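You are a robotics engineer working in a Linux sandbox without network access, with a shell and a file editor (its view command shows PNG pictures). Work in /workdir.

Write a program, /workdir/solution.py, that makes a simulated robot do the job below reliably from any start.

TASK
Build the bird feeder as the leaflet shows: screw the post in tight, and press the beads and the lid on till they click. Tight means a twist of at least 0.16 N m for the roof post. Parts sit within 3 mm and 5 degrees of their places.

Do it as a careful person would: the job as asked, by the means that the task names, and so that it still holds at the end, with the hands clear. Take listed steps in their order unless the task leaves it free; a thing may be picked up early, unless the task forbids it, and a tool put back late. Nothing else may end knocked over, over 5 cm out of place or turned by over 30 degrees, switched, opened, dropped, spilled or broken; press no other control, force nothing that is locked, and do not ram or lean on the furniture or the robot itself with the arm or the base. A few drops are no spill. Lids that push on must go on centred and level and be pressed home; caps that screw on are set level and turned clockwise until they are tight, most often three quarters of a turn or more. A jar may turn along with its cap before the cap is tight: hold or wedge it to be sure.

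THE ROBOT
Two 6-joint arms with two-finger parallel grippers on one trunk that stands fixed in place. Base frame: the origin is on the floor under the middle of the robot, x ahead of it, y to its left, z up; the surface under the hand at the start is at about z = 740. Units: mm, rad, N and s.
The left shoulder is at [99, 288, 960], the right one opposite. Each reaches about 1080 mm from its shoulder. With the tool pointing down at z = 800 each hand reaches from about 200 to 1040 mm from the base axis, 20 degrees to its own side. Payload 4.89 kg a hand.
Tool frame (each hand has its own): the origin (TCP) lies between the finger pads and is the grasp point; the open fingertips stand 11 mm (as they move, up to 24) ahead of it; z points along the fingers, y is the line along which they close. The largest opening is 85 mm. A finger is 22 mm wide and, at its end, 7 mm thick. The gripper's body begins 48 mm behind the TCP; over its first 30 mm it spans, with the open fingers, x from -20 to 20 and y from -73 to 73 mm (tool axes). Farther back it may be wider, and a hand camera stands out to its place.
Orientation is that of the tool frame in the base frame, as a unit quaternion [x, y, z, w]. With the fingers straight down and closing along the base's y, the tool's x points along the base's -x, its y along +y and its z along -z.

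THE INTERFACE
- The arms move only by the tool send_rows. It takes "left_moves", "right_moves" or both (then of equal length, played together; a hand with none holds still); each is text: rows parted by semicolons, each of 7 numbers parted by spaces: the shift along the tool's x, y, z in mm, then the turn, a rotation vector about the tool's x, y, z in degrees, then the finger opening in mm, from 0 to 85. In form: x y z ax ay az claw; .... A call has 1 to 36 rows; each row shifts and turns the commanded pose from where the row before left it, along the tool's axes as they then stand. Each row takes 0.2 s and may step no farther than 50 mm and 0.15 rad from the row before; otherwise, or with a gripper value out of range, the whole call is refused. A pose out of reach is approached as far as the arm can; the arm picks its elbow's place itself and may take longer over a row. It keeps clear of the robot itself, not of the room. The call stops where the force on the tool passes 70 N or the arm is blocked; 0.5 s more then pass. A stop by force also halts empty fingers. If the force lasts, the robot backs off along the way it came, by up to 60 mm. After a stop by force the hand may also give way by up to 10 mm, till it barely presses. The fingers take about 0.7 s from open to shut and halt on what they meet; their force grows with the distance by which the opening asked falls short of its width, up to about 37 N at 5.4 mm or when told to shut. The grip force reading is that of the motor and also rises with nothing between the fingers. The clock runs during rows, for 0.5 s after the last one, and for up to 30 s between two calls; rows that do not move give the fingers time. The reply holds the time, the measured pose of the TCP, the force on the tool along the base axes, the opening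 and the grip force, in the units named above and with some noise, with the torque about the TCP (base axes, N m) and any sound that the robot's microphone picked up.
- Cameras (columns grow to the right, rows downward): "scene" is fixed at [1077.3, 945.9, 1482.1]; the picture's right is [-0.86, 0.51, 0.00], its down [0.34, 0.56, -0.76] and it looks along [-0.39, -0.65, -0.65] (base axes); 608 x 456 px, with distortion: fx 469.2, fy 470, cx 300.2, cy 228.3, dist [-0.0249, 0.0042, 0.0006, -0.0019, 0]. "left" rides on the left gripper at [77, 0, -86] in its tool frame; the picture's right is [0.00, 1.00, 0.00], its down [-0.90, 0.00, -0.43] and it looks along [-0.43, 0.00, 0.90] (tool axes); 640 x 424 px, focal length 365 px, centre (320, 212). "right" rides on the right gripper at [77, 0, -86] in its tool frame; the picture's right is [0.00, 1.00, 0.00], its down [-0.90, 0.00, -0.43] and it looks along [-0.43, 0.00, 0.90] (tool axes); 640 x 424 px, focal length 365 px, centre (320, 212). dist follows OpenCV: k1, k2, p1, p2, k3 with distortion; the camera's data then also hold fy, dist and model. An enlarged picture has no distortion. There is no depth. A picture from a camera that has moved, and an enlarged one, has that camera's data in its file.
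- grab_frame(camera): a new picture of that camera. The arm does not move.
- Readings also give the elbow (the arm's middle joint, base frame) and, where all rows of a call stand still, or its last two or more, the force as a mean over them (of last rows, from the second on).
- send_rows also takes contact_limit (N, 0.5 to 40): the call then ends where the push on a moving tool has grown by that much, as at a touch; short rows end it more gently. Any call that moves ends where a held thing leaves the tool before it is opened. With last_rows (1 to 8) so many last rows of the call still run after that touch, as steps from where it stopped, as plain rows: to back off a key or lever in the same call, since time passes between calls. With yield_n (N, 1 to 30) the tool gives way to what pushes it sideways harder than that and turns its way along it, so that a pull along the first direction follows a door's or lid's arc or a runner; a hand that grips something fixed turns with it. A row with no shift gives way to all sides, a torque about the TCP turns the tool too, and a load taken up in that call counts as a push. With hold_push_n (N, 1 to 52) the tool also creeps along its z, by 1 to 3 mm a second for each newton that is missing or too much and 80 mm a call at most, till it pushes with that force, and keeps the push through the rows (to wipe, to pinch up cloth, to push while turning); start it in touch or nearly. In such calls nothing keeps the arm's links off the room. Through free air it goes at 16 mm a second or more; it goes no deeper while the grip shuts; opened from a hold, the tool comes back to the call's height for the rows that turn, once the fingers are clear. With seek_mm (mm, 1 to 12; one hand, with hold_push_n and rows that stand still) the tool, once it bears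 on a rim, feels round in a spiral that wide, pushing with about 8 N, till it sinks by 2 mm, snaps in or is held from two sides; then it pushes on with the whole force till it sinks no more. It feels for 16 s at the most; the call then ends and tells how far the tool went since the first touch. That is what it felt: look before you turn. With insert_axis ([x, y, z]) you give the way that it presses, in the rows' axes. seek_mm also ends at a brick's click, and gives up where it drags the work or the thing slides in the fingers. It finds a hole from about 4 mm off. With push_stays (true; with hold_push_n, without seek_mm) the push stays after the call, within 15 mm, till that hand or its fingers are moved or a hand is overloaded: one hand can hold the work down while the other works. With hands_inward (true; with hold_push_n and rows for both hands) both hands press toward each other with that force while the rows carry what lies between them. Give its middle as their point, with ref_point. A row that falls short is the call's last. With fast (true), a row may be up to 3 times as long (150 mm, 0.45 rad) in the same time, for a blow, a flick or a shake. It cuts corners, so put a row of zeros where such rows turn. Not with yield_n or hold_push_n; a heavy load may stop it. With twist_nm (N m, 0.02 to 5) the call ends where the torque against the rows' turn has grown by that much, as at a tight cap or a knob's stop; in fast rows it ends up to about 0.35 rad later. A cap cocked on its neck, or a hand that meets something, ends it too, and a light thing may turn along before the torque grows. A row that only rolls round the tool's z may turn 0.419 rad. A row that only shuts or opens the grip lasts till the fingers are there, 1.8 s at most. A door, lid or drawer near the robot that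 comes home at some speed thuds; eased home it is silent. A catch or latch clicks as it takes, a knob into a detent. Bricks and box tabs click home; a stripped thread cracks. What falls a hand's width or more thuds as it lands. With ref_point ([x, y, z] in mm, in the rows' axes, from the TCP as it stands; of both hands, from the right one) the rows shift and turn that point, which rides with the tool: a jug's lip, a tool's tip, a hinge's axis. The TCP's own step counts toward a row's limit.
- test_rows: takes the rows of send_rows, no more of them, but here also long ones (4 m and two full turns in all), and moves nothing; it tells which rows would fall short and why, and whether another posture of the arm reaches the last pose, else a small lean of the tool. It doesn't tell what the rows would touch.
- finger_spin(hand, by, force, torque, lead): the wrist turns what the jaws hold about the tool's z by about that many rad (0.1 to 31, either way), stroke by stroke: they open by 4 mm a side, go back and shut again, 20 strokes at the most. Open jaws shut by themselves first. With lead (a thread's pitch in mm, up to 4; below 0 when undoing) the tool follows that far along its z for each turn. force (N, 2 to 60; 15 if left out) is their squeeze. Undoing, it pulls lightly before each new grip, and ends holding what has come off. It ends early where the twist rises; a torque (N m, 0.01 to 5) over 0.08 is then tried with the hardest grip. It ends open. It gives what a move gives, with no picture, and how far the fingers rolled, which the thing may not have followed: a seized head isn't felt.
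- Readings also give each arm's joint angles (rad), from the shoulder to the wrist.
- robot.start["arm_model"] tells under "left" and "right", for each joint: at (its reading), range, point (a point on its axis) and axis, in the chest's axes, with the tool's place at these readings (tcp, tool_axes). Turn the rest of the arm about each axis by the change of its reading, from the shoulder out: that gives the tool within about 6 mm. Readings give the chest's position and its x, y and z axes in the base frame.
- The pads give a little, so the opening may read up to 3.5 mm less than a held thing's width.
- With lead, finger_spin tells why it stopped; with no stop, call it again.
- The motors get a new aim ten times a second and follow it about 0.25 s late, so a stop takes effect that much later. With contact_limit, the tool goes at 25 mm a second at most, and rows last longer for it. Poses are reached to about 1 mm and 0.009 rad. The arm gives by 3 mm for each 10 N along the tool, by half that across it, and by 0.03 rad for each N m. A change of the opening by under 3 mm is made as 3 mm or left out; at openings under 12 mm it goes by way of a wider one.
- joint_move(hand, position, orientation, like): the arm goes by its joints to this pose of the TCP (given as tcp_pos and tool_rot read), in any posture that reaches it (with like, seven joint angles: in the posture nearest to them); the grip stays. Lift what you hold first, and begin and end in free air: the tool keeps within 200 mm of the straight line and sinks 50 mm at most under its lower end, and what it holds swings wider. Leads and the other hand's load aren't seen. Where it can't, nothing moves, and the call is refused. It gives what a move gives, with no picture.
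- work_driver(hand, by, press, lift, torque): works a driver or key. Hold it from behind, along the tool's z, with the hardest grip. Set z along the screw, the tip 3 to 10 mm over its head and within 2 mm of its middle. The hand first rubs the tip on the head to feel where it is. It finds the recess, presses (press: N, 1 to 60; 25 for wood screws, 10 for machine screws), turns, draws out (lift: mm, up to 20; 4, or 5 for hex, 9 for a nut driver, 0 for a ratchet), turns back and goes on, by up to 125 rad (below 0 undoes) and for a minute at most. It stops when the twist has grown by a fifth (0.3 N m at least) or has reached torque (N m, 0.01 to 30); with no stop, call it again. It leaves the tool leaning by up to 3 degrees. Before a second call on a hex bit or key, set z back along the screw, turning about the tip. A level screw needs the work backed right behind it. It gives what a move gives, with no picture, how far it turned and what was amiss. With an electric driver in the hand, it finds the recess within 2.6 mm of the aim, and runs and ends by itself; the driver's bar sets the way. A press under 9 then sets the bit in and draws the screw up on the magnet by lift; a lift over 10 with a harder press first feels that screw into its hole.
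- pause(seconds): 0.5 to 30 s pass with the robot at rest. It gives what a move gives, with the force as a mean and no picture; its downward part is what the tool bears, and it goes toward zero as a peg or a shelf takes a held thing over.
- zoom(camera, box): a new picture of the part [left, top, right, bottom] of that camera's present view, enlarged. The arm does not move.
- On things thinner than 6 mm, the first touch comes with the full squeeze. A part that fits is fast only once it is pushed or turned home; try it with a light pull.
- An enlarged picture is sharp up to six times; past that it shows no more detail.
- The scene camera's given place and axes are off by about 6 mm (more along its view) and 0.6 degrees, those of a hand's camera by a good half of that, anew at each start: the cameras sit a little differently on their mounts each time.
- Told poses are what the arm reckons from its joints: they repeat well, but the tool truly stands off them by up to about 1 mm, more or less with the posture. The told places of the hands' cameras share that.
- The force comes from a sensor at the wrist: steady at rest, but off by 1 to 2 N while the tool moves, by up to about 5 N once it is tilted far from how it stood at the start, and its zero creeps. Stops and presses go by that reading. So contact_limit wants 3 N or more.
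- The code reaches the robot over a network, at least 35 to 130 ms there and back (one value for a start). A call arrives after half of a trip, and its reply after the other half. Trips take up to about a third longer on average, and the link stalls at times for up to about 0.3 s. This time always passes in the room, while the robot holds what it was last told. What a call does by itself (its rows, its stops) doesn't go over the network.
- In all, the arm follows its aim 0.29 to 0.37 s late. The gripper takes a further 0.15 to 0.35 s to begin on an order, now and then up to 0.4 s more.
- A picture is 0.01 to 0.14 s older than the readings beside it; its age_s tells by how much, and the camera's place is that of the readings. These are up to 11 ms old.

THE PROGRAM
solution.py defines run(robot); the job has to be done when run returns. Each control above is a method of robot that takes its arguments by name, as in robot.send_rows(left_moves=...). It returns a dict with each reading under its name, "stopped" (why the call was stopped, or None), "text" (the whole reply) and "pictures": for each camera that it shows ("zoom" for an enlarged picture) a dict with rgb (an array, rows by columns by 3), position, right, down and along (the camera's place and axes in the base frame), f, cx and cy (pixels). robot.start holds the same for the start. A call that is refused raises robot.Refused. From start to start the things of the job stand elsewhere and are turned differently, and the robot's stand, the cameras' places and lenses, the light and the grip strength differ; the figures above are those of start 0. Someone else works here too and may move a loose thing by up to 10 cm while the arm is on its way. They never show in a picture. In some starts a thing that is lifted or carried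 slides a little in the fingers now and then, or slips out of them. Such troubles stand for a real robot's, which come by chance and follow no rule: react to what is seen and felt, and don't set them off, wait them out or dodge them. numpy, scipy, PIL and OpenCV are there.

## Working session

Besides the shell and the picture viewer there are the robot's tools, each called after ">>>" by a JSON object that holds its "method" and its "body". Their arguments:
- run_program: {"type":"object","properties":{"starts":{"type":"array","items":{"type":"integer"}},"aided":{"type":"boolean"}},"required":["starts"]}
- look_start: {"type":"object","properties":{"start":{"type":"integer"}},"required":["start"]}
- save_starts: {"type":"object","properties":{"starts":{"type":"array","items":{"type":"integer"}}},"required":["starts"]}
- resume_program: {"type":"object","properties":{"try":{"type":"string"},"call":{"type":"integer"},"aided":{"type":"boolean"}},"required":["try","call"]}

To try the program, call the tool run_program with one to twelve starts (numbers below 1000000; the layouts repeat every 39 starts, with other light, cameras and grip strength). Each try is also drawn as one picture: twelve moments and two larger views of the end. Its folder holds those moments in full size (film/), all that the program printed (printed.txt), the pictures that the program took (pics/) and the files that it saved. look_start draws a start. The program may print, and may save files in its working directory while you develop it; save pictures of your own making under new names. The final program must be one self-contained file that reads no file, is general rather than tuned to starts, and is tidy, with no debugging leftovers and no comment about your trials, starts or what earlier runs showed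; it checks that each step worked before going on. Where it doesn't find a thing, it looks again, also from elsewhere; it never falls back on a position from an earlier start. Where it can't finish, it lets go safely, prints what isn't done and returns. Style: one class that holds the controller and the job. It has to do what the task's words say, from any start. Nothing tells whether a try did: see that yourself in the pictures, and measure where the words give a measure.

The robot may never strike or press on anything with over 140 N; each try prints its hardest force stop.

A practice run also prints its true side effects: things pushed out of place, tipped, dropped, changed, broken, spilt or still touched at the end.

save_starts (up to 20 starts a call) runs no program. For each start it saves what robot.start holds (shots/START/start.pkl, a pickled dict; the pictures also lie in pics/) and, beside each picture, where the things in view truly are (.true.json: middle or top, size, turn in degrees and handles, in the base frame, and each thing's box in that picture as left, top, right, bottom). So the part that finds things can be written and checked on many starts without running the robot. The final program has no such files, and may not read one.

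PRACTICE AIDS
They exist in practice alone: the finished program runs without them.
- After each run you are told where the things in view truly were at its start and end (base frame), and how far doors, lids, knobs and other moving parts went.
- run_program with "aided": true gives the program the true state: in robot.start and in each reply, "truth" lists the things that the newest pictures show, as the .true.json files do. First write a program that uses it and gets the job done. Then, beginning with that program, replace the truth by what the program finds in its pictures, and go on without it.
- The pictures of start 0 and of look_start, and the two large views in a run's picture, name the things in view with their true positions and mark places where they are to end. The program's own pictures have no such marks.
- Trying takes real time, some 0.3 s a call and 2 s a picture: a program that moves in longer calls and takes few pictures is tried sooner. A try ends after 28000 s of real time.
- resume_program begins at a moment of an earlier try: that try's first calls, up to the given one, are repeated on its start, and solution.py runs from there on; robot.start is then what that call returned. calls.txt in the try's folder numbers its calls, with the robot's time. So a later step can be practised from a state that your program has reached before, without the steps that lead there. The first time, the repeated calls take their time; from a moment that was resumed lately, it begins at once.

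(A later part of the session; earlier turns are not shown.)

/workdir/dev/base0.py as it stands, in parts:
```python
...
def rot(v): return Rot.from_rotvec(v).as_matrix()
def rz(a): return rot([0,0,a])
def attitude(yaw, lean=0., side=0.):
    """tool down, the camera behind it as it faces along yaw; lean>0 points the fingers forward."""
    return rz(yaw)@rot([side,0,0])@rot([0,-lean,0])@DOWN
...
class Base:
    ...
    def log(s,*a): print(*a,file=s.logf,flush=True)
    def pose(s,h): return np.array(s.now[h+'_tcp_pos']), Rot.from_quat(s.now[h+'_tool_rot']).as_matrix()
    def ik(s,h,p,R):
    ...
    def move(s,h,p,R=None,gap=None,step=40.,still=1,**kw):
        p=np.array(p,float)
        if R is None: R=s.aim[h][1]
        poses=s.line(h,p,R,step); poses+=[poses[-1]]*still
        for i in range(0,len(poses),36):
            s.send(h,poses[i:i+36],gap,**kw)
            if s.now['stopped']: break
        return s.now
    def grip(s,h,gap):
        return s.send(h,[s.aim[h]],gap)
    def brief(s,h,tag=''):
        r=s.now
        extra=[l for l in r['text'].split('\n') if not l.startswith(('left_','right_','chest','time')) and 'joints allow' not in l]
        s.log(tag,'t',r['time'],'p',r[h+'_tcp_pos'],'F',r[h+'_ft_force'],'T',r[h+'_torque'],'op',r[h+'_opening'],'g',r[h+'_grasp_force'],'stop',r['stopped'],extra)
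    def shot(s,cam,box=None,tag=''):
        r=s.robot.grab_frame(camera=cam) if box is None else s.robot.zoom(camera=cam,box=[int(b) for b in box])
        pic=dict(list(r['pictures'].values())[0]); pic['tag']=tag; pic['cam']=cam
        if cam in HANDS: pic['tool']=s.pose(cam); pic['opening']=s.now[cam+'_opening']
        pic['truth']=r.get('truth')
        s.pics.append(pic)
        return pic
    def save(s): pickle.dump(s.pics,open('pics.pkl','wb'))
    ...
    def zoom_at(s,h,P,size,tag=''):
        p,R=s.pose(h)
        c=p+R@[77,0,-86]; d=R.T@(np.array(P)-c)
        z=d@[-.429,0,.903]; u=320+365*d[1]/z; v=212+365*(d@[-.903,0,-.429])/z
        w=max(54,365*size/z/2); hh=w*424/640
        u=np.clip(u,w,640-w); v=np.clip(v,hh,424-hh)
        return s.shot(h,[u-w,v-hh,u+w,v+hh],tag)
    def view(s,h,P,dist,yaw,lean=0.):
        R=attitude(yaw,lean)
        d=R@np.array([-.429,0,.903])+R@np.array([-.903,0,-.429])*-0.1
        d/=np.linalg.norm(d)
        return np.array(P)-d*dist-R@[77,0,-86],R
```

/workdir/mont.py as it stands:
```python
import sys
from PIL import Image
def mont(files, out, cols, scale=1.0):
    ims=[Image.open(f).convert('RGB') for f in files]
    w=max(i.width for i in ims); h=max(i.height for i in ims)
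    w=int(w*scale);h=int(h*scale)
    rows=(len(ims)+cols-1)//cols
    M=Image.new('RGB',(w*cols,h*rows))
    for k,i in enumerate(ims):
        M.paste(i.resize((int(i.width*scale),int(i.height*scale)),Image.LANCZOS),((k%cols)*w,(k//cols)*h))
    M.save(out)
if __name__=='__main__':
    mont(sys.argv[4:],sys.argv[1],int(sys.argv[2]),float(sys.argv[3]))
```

View /workdir/tmp/m1.png

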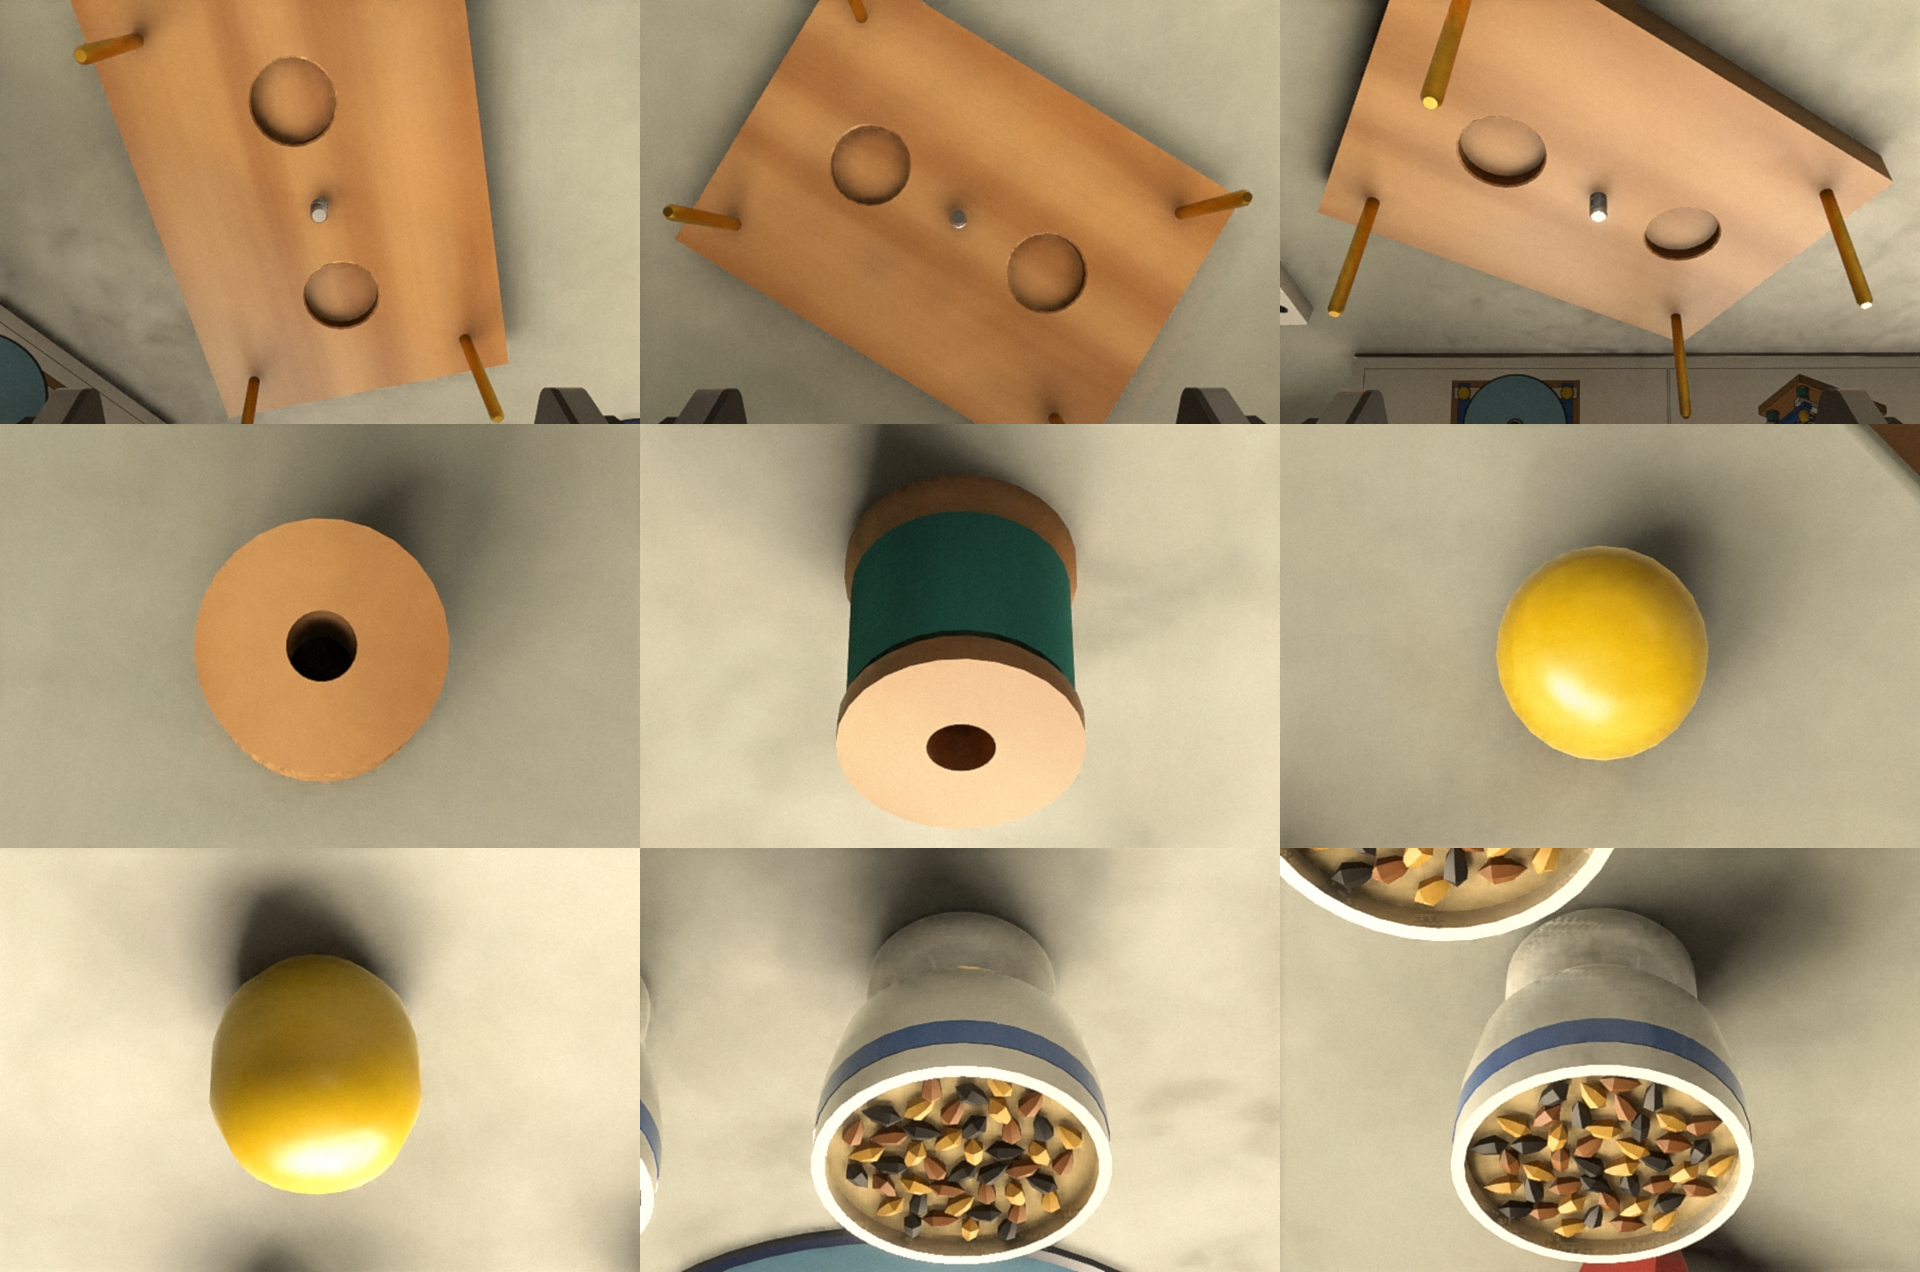

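View /workdir/tmp/m2.png

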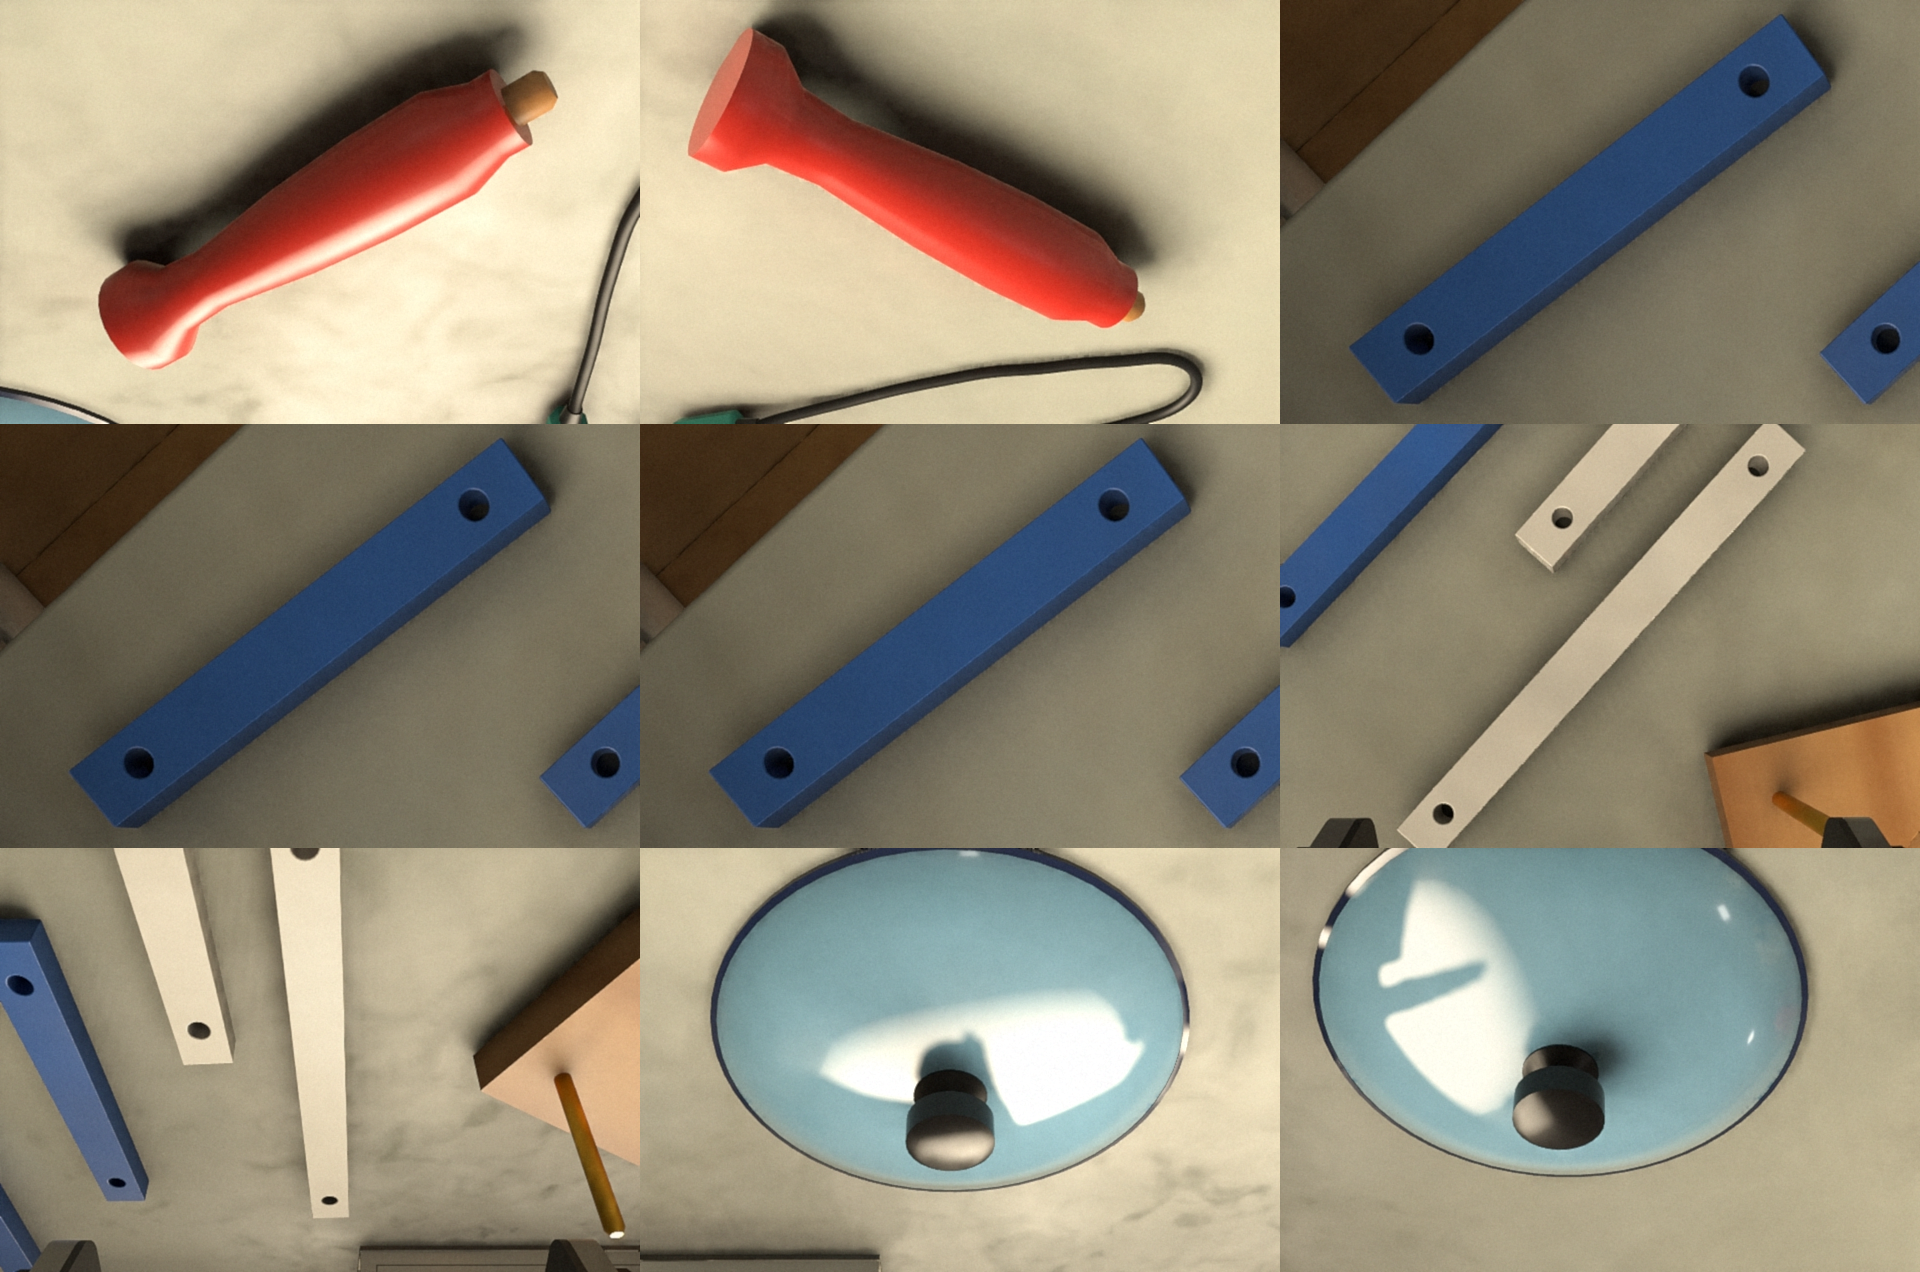

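```bash
cd /workdir; cat > dev/fit0.py <<'E'
import numpy as np, cv2, pickle
from scipy.optimize import least_squares
from scipy.ndimage import map_coordinates
from base0 import rot, rz
def camera(pic, X=None):
    C=np.stack([pic['right'],pic['down'],pic['along']],1); u,_,vt=np.linalg.svd(C); C=u@vt
    c=np.array(pic['position'],float); f=pic['f']
    if X is not None:
        c=c+C@X[:3]; C=C@rot(np.radians(X[3:6]))
        if len(X)>6: f=f*(1+X[6]/100)
    return c,C,f,pic['cx'],pic['cy']
def proj(cam,P):
    c,C,f,cx,cy=cam; d=(P-c)@C
    return np.stack([cx+f*d[...,0]/d[...,2],cy+f*d[...,1]/d[...,2]],-1)
def ray(cam,uv):
    c,C,f,cx,cy=cam; uv=np.array(uv,float)
    return np.stack([(uv[...,0]-cx)/f,(uv[...,1]-cy)/f,np.ones(uv.shape[:-1])],-1)@C.T
def onplane(cam,uv,z):
    d=ray(cam,uv); return cam[0]+d*((z-cam[0][2])/d[...,2])[...,None]
def circle(c,r,n=40):
    a=np.arange(n)*2*np.pi/n; e=np.stack([np.cos(a),np.sin(a),0*a],1)
    return np.array(c)+r*e, np.stack([-np.sin(a),np.cos(a),0*a],1)
def seg(a,b,n=20):
    a,b=np.array(a,float),np.array(b,float); t=np.linspace(.05,.95,n)[:,None]
    return a+(b-a)*t, np.tile((b-a)/np.linalg.norm(b-a),(n,1))
def rod(c,r,z0,z1,eye,n=12):
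    d=eye[:2]-c; L=np.linalg.norm(d); d=d/L; s=np.array([-d[1],d[0]]); k=min(r/L,1)
    out=[]
    for sg in (1,-1):
        e=np.array(c)+r*(k*d+sg*np.sqrt(1-k*k)*s); out.append(seg([*e,z0],[*e,z1],n))
    return cat(out)
def cat(l): return np.concatenate([a for a,_ in l]),np.concatenate([b for _,b in l])
def search(pic,cam,P,T,reach):
    if 'sm' not in pic: pic['sm']=cv2.GaussianBlur(pic['rgb'].astype(np.float32),(0,0),0.8)
    uv=proj(cam,P); t=proj(cam,P+.1*T)-uv; t/=np.linalg.norm(t,axis=1)[:,None]+1e-9; n=np.stack([t[:,1],-t[:,0]],1)
    s=np.arange(-reach-1,reach+1.01,.5)
    prof=0
    for o in (-1.5,0,1.5):
        g=(uv[:,None]+o*t[:,None]+s[None,:,None]*n[:,None]-OFF).astype(np.float32)
        prof=prof+cv2.remap(pic['sm'],g[...,0],g[...,1],cv2.INTER_LINEAR,borderMode=cv2.BORDER_REPLICATE)/3
    G=np.linalg.norm(prof[:,2:]-prof[:,:-2],axis=2); s=s[1:-1]
    k=np.argmax((G*(1-.5*(s/reach)**2))[:,1:-1],1)+1; i=np.arange(len(k))
    a,b,c=G[i,k-1],G[i,k],G[i,k+1]
    off=s[k]+.25*(a-c)/np.minimum(a-2*b+c,-1e-6)
    H,W=pic['rgb'].shape[:2]
    ok=(b>=a)&(b>=c)&(b>5)&(uv[:,0]>3)&(uv[:,0]<W-3)&(uv[:,1]>3)&(uv[:,1]<H-3)
    return uv+off[:,None]*n,n,ok
OFF=0.5
def fit(pics,model,x0,reaches=(12,6,3,2,2),prior=None):
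    """model(x,pic)->(cam,P,T)"""
    x=np.array(x0,float)
    for reach in reaches:
        obs=[search(p,*model(x,p),reach) for p in pics]
        def res(x):
            out=[]
            for p,(q,n,ok) in zip(pics,obs):
                cam,P,T=model(x,p); out.append((((proj(cam,P)-q)*n).sum(1))[ok])
            if prior is not None: out.append(prior(x))
            return np.concatenate(out)
        r=least_squares(res,x,loss='cauchy',f_scale=reach/5,diff_step=1e-6,x_scale='jac'); x=r.x
    return x,r.fun
def draw(pic,cam,P,s=1):
    im=cv2.resize(pic['rgb'],None,fx=s,fy=s,interpolation=cv2.INTER_CUBIC)[...,::-1].copy()
    for u in proj(cam,P)*s:
        if np.all(np.abs(u)<5000): cv2.circle(im,(int(u[0]*16-8),int(u[1]*16-8)),12,(255,0,255),-1,cv2.LINE_AA,4)
    return im
def sheet(ims,out,cols=3):
    while len(ims)%cols: ims.append(ims[0]*0)
    cv2.imwrite(out,np.vstack([np.hstack(ims[i:i+cols]) for i in range(0,len(ims),cols)]))
E
cat > dev/m_board.py <<'E'
from fit0 import *
pics=pickle.load(open('../runs/007_start0/pics.pkl','rb'))
B=[p for p in pics if p['tag']=='board']
print([(round(p['f']),p['cx'],p['cy']) for p in B[:4]])
def model(x,pic):
    cam=camera(pic,x[:7]); R=rz(np.radians(x[9])); o=np.array([x[7],x[8],x[10]])
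    L,W,a,b,r,c,rp,H,rt,rs,hs=x[11:22]; eye=R.T@(cam[0]-o)
    K=[(L/2,W/2,0),(-L/2,W/2,0),(-L/2,-W/2,0),(L/2,-W/2,0)]
    l=[seg(K[i],K[(i+1)%4],30) for i in range(4)]
    for sx in (1,-1):
        l.append(circle([sx*c,0,0],rp))
        for sy in (1,-1):
            l.append(rod(np.array([sx*a,sy*b]),r,3,H-6,eye)); l.append(circle([sx*a,sy*b,H],rt,10))
    l.append(circle([0,0,hs],rs,10))
    P,T=cat(l); return cam,o+P@R.T,T@R.T
x0=np.array([0,0,0,0,0,0,0,702,127,-167,756,210,150,88,58,3,45,17,64,2,3,12.])
sig=np.array([5,5,5,.5,.5,.5,1,9,9,9,3,.01,.01,9,9,1,9,9,9,1,1,5])
Z=[p for p in B if p['f']>400]
x,r=fit(Z,model,x0,(20,14,10,6,4,3,2,2),prior=lambda x:.3*(x-x0)/sig)
np.set_printoptions(precision=2,suppress=True,linewidth=150)
print(x,np.median(abs(r)),len(r))
sheet([draw(p,*model(x,p)[:2]) for p in Z[:6]],'../tmp/m1.png')
np.save('x7.npy',x)
E
cd dev; time python3 m_board.py
```

```text
[(365, 320.0, 212.0), (592, 320.0, 272.9), (365, 320.0, 212.0), (591, 320.8, 272.8)]
[   0.02   -2.46    2.78    0.02    0.03    0.12    0.11  701.94  126.7  -166.71  756.91  210.    150.     84.9    54.96    2.88   46.58   18.09
   62.06   -1.71    2.98   12.01] 0.21347528228522458 1741
real	0m7.429s
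user	0m11.465s
sys	0m0.353s
```

View /workdir/tmp/m1.png

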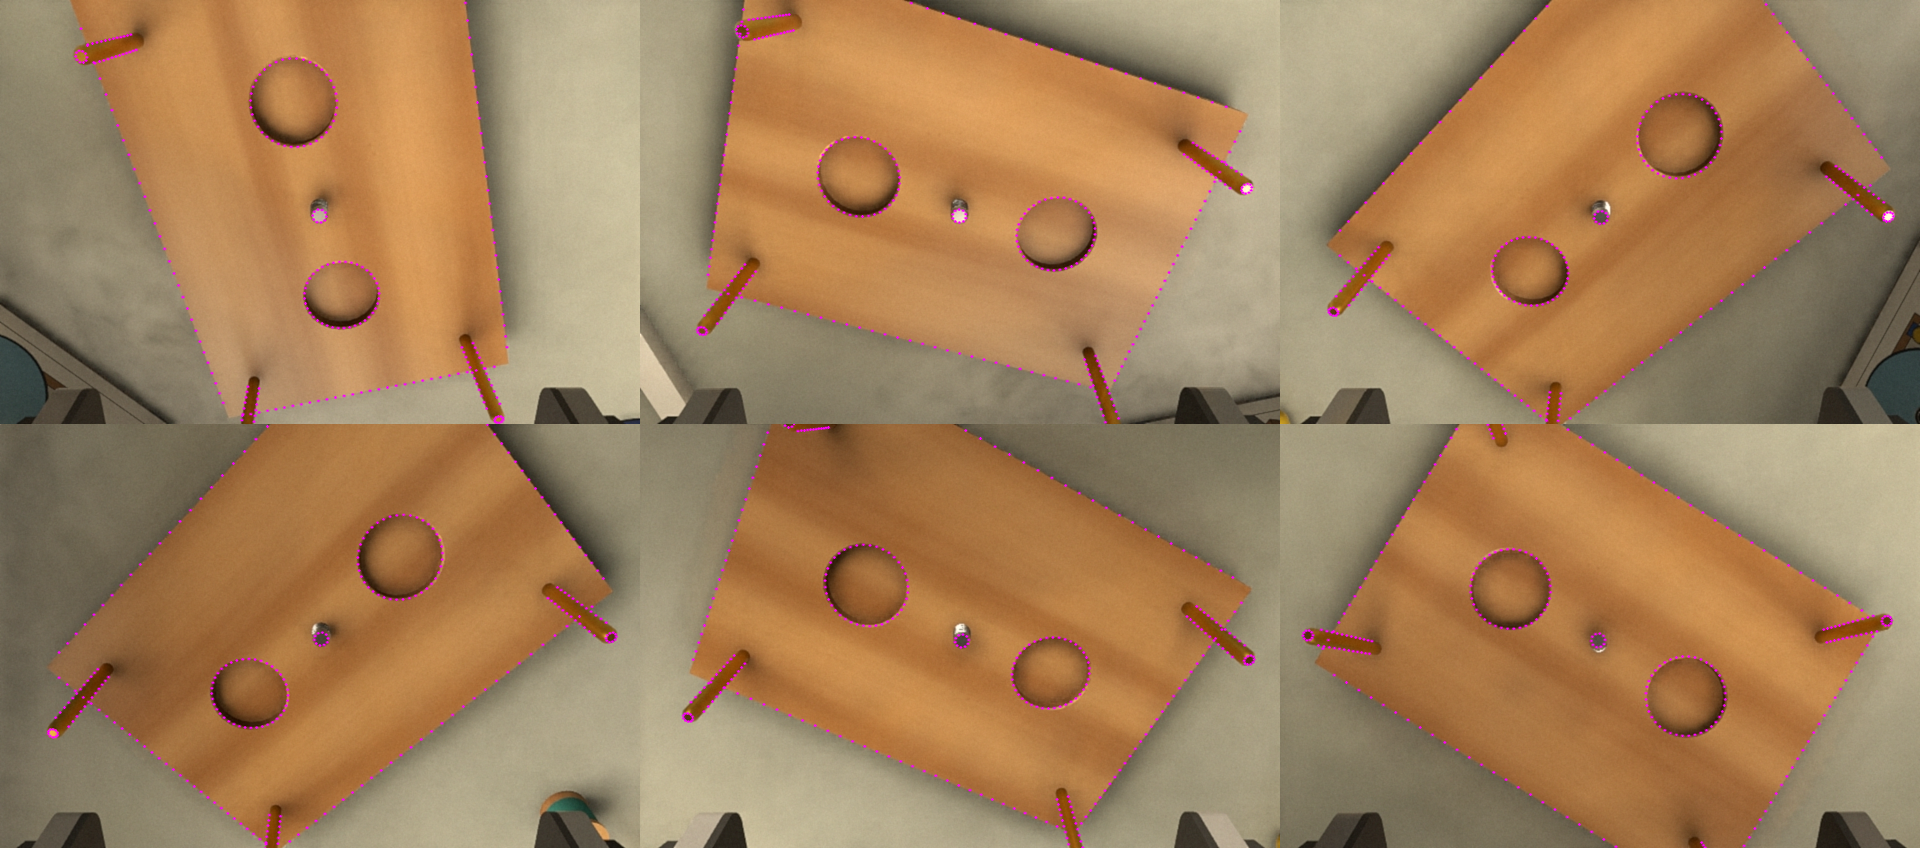

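```bash
cd /workdir; cat > solution.py <<'E'
import sys; sys.path.insert(0,'/workdir/dev')
from base0 import *
def run(robot):
    b=Base(robot); T={}
    for t in robot.start['truth']: T.setdefault(t['name'],[]).append(t)
    h='left'; S=np.array([520,120,1080.])
    def show(P,size,tag):
        for lean in (64.6,100):
            p,R=b.view('right',P,300,np.radians(75),np.radians(lean))
            b.log(tag,np.round(p),b.ik('right',p,R))
            b.move('right',p,R,still=3); b.brief('right',tag)
            b.zoom_at('right',P,size,tag)['left']=b.pose('left')
    def pick(P,z,yaw,op,tag,dz,size):
        R=attitude(np.radians(yaw))
        b.move(h,[*P[:2],1000],R,gap=op); b.move(h,[*P[:2],z+60],still=2); b.shot(h,tag=tag+' above')
        b.move(h,[*P[:2],z],step=15,still=2); b.brief(h,tag+' down')
        b.grip(h,0); b.brief(h,tag+' grip')
        b.move(h,[*P[:2],1000]); b.move(h,S,attitude(0),still=2); b.brief(h,tag+' up')
        b.shot(h,tag=tag+' held'); b.shot(h,[200,200,440,359],tag=tag+' held')
        show(S+[0,0,dz],size,tag)
        b.move(h,[*P[:2],1000],R); b.move(h,[*P[:2],z+20]);b.move(h,[*P[:2],z],step=5,still=2); b.grip(h,op); b.move(h,[*P[:2],1000])
    b.move('right',[450,-250,1080])
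    b.move(h,S); show(S+[0,0,70],420,'gripper')
    b.move(h,S,attitude(np.radians(-80))); show(S+[0,0,70],420,'gripper')
    pick(T['wooden bead'][0]['centre'],769,0,40,'bead',-15,80)
    pick(T['thread spool'][3]['centre'],768,0,45,'spool',-15,80)
    pick(T['seed cup'][0]['centre'],790,-30,65,'cup',-25,120)
    pick(T['roof post'][0]['centre'],858,0,50,'post',-50,240)
    b.save()
E
python3 - <<'E'
import sys; sys.path.insert(0,'/workdir/dev')
from fit0 import *
import os
for s in (1,7,17):
    st=pickle.load(open(f'shots/{s}/start.pkl','rb')); p=st['pictures']['scene']
    hsv=cv2.cvtColor(p['rgb'],cv2.COLOR_RGB2HSV)
print(onplane(camera(pickle.load(open('shots/17/start.pkl','rb'))['pictures']['scene']),[216,153],742))
E
```

```text
[963.84527922 360.43541473 742.        ]
```

>>> {"method": "run_program", "body": {"starts": [17], "aided": true}}

```text
start 17: the program ran to its end; ended at 128 s after 83 calls; force stops 0; side effects: none; picture: runs/008_start17/film.png
truly, at the start (base frame, mm): feeder board middle [753.0, 216.0, 780.0], turned -135.0 degrees; seed cup middle [790.0, 393.0, 763.0], turned 124.0 degrees; seed cup middle [852.0, 487.0, 763.0], turned 142.0 degrees; thread spool middle [410.0, 50.0, 754.0], turned -151.0 degrees; thread spool middle [637.0, 280.0, 754.0], turned 9.0 degrees; thread spool middle [464.0, 98.0, 754.0], turned -111.0 degrees; thread spool middle [540.0, 195.0, 754.0], turned -85.0 degrees; long rail middle [645.0, 109.0, 746.0], turned -32.0 degrees; long rail middle [598.0, 66.0, 746.0], turned -46.0 degrees; short rail middle [719.0, -98.0, 746.0], turned 146.0 degrees; short rail middle [552.0, 9.0, 746.0], turned 166.0 degrees; roof post middle [712.0, 432.0, 807.0], turned 171.0 degrees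; wooden bead middle [552.0, 261.0, 751.0], turned -52.0 degrees; wooden bead middle [827.0, 127.0, 751.0], turned -33.0 degrees; wooden bead middle [618.0, 353.0, 751.0], turned 162.0 degrees; wooden bead middle [481.0, 241.0, 751.0], turned -179.0 degrees
truly, at the end (base frame, mm): feeder board middle [753.0, 216.0, 780.0], turned -135.0 degrees; seed cup middle [790.0, 392.0, 763.0], turned 124.0 degrees; seed cup middle [852.0, 487.0, 763.0], turned 142.0 degrees; thread spool middle [410.0, 50.0, 754.0], turned -151.0 degrees; thread spool middle [637.0, 280.0, 754.0], turned 9.0 degrees; thread spool middle [464.0, 98.0, 754.0], turned -111.0 degrees; thread spool middle [539.0, 194.0, 754.0], turned -83.0 degrees; long rail middle [645.0, 109.0, 746.0], turned -32.0 degrees; long rail middle [598.0, 66.0, 746.0], turned -46.0 degrees; short rail middle [719.0, -98.0, 746.0], turned 146.0 degrees; short rail middle [552.0, 9.0, 746.0], turned 166.0 degrees; roof post middle [713.0, 432.0, 807.0], turned 171.0 degrees; wooden bead middle [552.0, 260.0, 751.0], turned -53.0 degrees; wooden bead middle [827.0, 127.0, 751.0], turned -33.0 degrees; wooden bead middle [618.0, 353.0, 751.0], turned 162.0 degrees; wooden bead middle [481.0, 241.0, 751.0], turned -179.0 degrees
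```

```bash
cd /workdir; cut -c1-200 runs/008_start17/log.txt; cd runs/008_start17/pics; python3 ../../../mont.py /workdir/tmp/m1.png 3 1 $(python3 -c "
import pickle,glob
z=sorted(glob.glob('*zoom.png')); print(' '.join([z[i] for i in (0,2,3,5,6,8,11,12,14)]))"); python3 ../../../mont.py /workdir/tmp/m2.png 3 1 $(python3 -c "
import pickle,glob
z=sorted(glob.glob('*zoom.png')); print(' '.join([z[i] for i in (15,9,4,7,10,13)]))") $(ls *left.png | tail -n 5 | sed -n '1p;3p;5p')
```

```text
gripper [ 471.  -61. 1212.] [ 0.03759034 -0.2406974   2.09393387  2.40905246  0.52931745 -0.94702757]
gripper t 10.2 p [471.7, -61.5, 1212.8] F [2.3, 0.6, 0.3] T [-0.08, 0.21, 0.16] op 85.3 g 0.0 stop None []
gripper [ 471.  -63. 1092.] [-0.0201652   0.56582585  2.10392648  4.87559785  0.29707314  0.61380627]
gripper t 12.2 p [472.1, -62.4, 1098.9] F [3.4, 0.7, 1.1] T [-0.16, 0.08, 0.29] op 85.3 g 0.1 stop None ['right hand out of reach, approached as far as the arm can: row 5 (row 5: joint 4 at its end (1
gripper [ 471.  -61. 1212.] [ 0.03759034 -0.2406974   2.09393387  2.40905246  0.52931745 -0.94702757]
gripper t 17.9 p [470.2, -61.3, 1212.3] F [2.2, 0.3, -0.2] T [0.02, 0.18, 0.16] op 85.3 g 0.0 stop None []
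gripper [ 471.  -63. 1092.] [-0.0201652   0.56582585  2.10392648  4.87559785  0.29707314  0.61380627]
gripper t 19.9 p [471.7, -61.2, 1098.8] F [3.2, 1.0, 1.2] T [-0.18, 0.09, 0.25] op 85.3 g 0.1 stop None ['right hand out of reach, approached as far as the arm can: row 5 (row 5: joint 4 at its end (1
bead down t 27.3 p [551.5, 260.4, 768.2] F [0.4, 0.2, 0.6] T [-0.03, 0.06, 0.0] op 40.0 g 0.1 stop None []
bead grip t 28.6 p [551.5, 260.4, 768.2] F [0.1, 0.2, 0.8] T [-0.04, 0.01, 0.0] op 21.6 g 31.8 stop None []
bead up t 32.9 p [518.9, 119.8, 1079.2] F [-0.1, 0.2, -0.4] T [-0.02, 0.0, -0.01] op 21.6 g 32.0 stop None []
bead [ 471.  -61. 1127.] [ 0.03759034 -0.1433195   2.25591203  2.66840852  0.52931745 -0.94702757]
bead t 35.5 p [471.0, -61.7, 1127.1] F [2.2, 0.9, 0.3] T [-0.09, 0.21, 0.13] op 85.3 g 0.0 stop None []
bead [ 471.  -63. 1007.] [-0.0201652   0.78121155  2.08454235  5.07159941  0.29707314  0.61380627]
bead t 37.4 p [470.9, -61.9, 1025.2] F [2.0, 1.6, 1.1] T [-0.14, 0.12, 0.08] op 85.3 g 0.2 stop None ['right hand out of reach, approached as far as the arm can: row 5 (row 5: joint 4 at its end (1 is
spool down t 52.6 p [539.7, 194.5, 767.0] F [0.1, 0.1, 0.0] T [-0.01, 0.02, 0.0] op 44.8 g 0.0 stop None []
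spool grip t 54.1 p [539.7, 194.5, 767.0] F [0.3, -0.2, 0.2] T [0.02, 0.06, -0.01] op 25.7 g 31.5 stop None []
spool up t 58.0 p [518.6, 120.0, 1079.2] F [0.5, 0.3, 0.0] T [-0.05, 0.07, 0.0] op 25.7 g 31.3 stop None []
spool [ 471.  -61. 1127.] [ 0.03759034 -0.1433195   2.25591203  2.66840852  0.52931745 -0.94702757]
spool t 60.6 p [471.4, -61.6, 1127.6] F [2.1, 0.1, 0.2] T [-0.04, 0.19, 0.15] op 85.3 g 0.0 stop None []
spool [ 471.  -63. 1007.] [-0.0201652   0.78121155  2.08454235  5.07159941  0.29707314  0.61380627]
spool t 62.5 p [471.4, -62.2, 1025.4] F [2.6, 1.5, 0.7] T [-0.07, 0.09, 0.16] op 85.3 g 0.0 stop None ['right hand out of reach, approached as far as the arm can: row 5 (row 5: joint 4 at its end (1 i
cup down t 78.5 p [789.6, 392.6, 791.2] F [0.3, -0.2, 3.1] T [0.14, 0.27, 0.0] op 65.6 g 0.1 stop None []
cup grip t 80.7 p [789.8, 392.9, 791.3] F [-0.3, -0.1, 2.6] T [0.01, 0.07, 0.0] op 47.5 g 31.4 stop None []
cup up t 86.0 p [519.0, 119.2, 1079.7] F [0.3, -0.2, -0.3] T [0.01, 0.05, -0.01] op 47.5 g 32.2 stop None []
cup [ 471.  -61. 1117.] [ 0.03759034 -0.12711327  2.27257569  2.70127841  0.52931745 -0.94702757]
cup t 88.5 p [471.3, -61.2, 1117.8] F [2.8, 0.8, 0.6] T [-0.11, 0.25, 0.2] op 85.3 g 0.1 stop None []
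cup [471. -63. 997.] [-0.0201652   0.80724152  2.07900934  5.09209637  0.29707314  0.61380627]
cup t 90.5 p [471.8, -61.3, 1015.8] F [2.6, 0.7, 1.2] T [-0.17, 0.12, 0.21] op 85.3 g 0.0 stop None ['right hand out of reach, approached as far as the arm can: row 5 (row 5: joint 4 at its end (1 is 
post down t 107.0 p [711.0, 431.5, 858.0] F [0.5, 0.2, 0.3] T [-0.04, 0.08, -0.01] op 50.5 g 0.0 stop None []
post grip t 108.5 p [711.0, 431.5, 858.2] F [0.7, 0.0, 0.6] T [0.0, 0.09, -0.02] op 27.5 g 31.8 stop None []
post up t 113.4 p [518.9, 120.2, 1079.4] F [0.8, 0.2, -0.4] T [-0.05, 0.11, -0.01] op 27.5 g 31.9 stop None []
post [ 471.  -61. 1092.] [ 0.03759034 -0.08178998  2.31174614  2.78577216  0.52931745 -0.94702757]
post t 115.9 p [471.3, -61.2, 1092.3] F [2.0, 0.6, 0.0] T [-0.04, 0.19, 0.14] op 85.3 g 0.1 stop None []
post [471. -63. 972.] [-0.0201652   0.87249482  2.06226949  5.14060983  0.29707314  0.61380627]
post t 117.8 p [471.3, -62.5, 993.3] F [2.8, 1.5, 1.2] T [-0.17, 0.12, 0.21] op 85.3 g 0.0 stop None ['right hand out of reach, approached as far as the arm can: row 5 (row 5: joint 4 at its end (1 is
```

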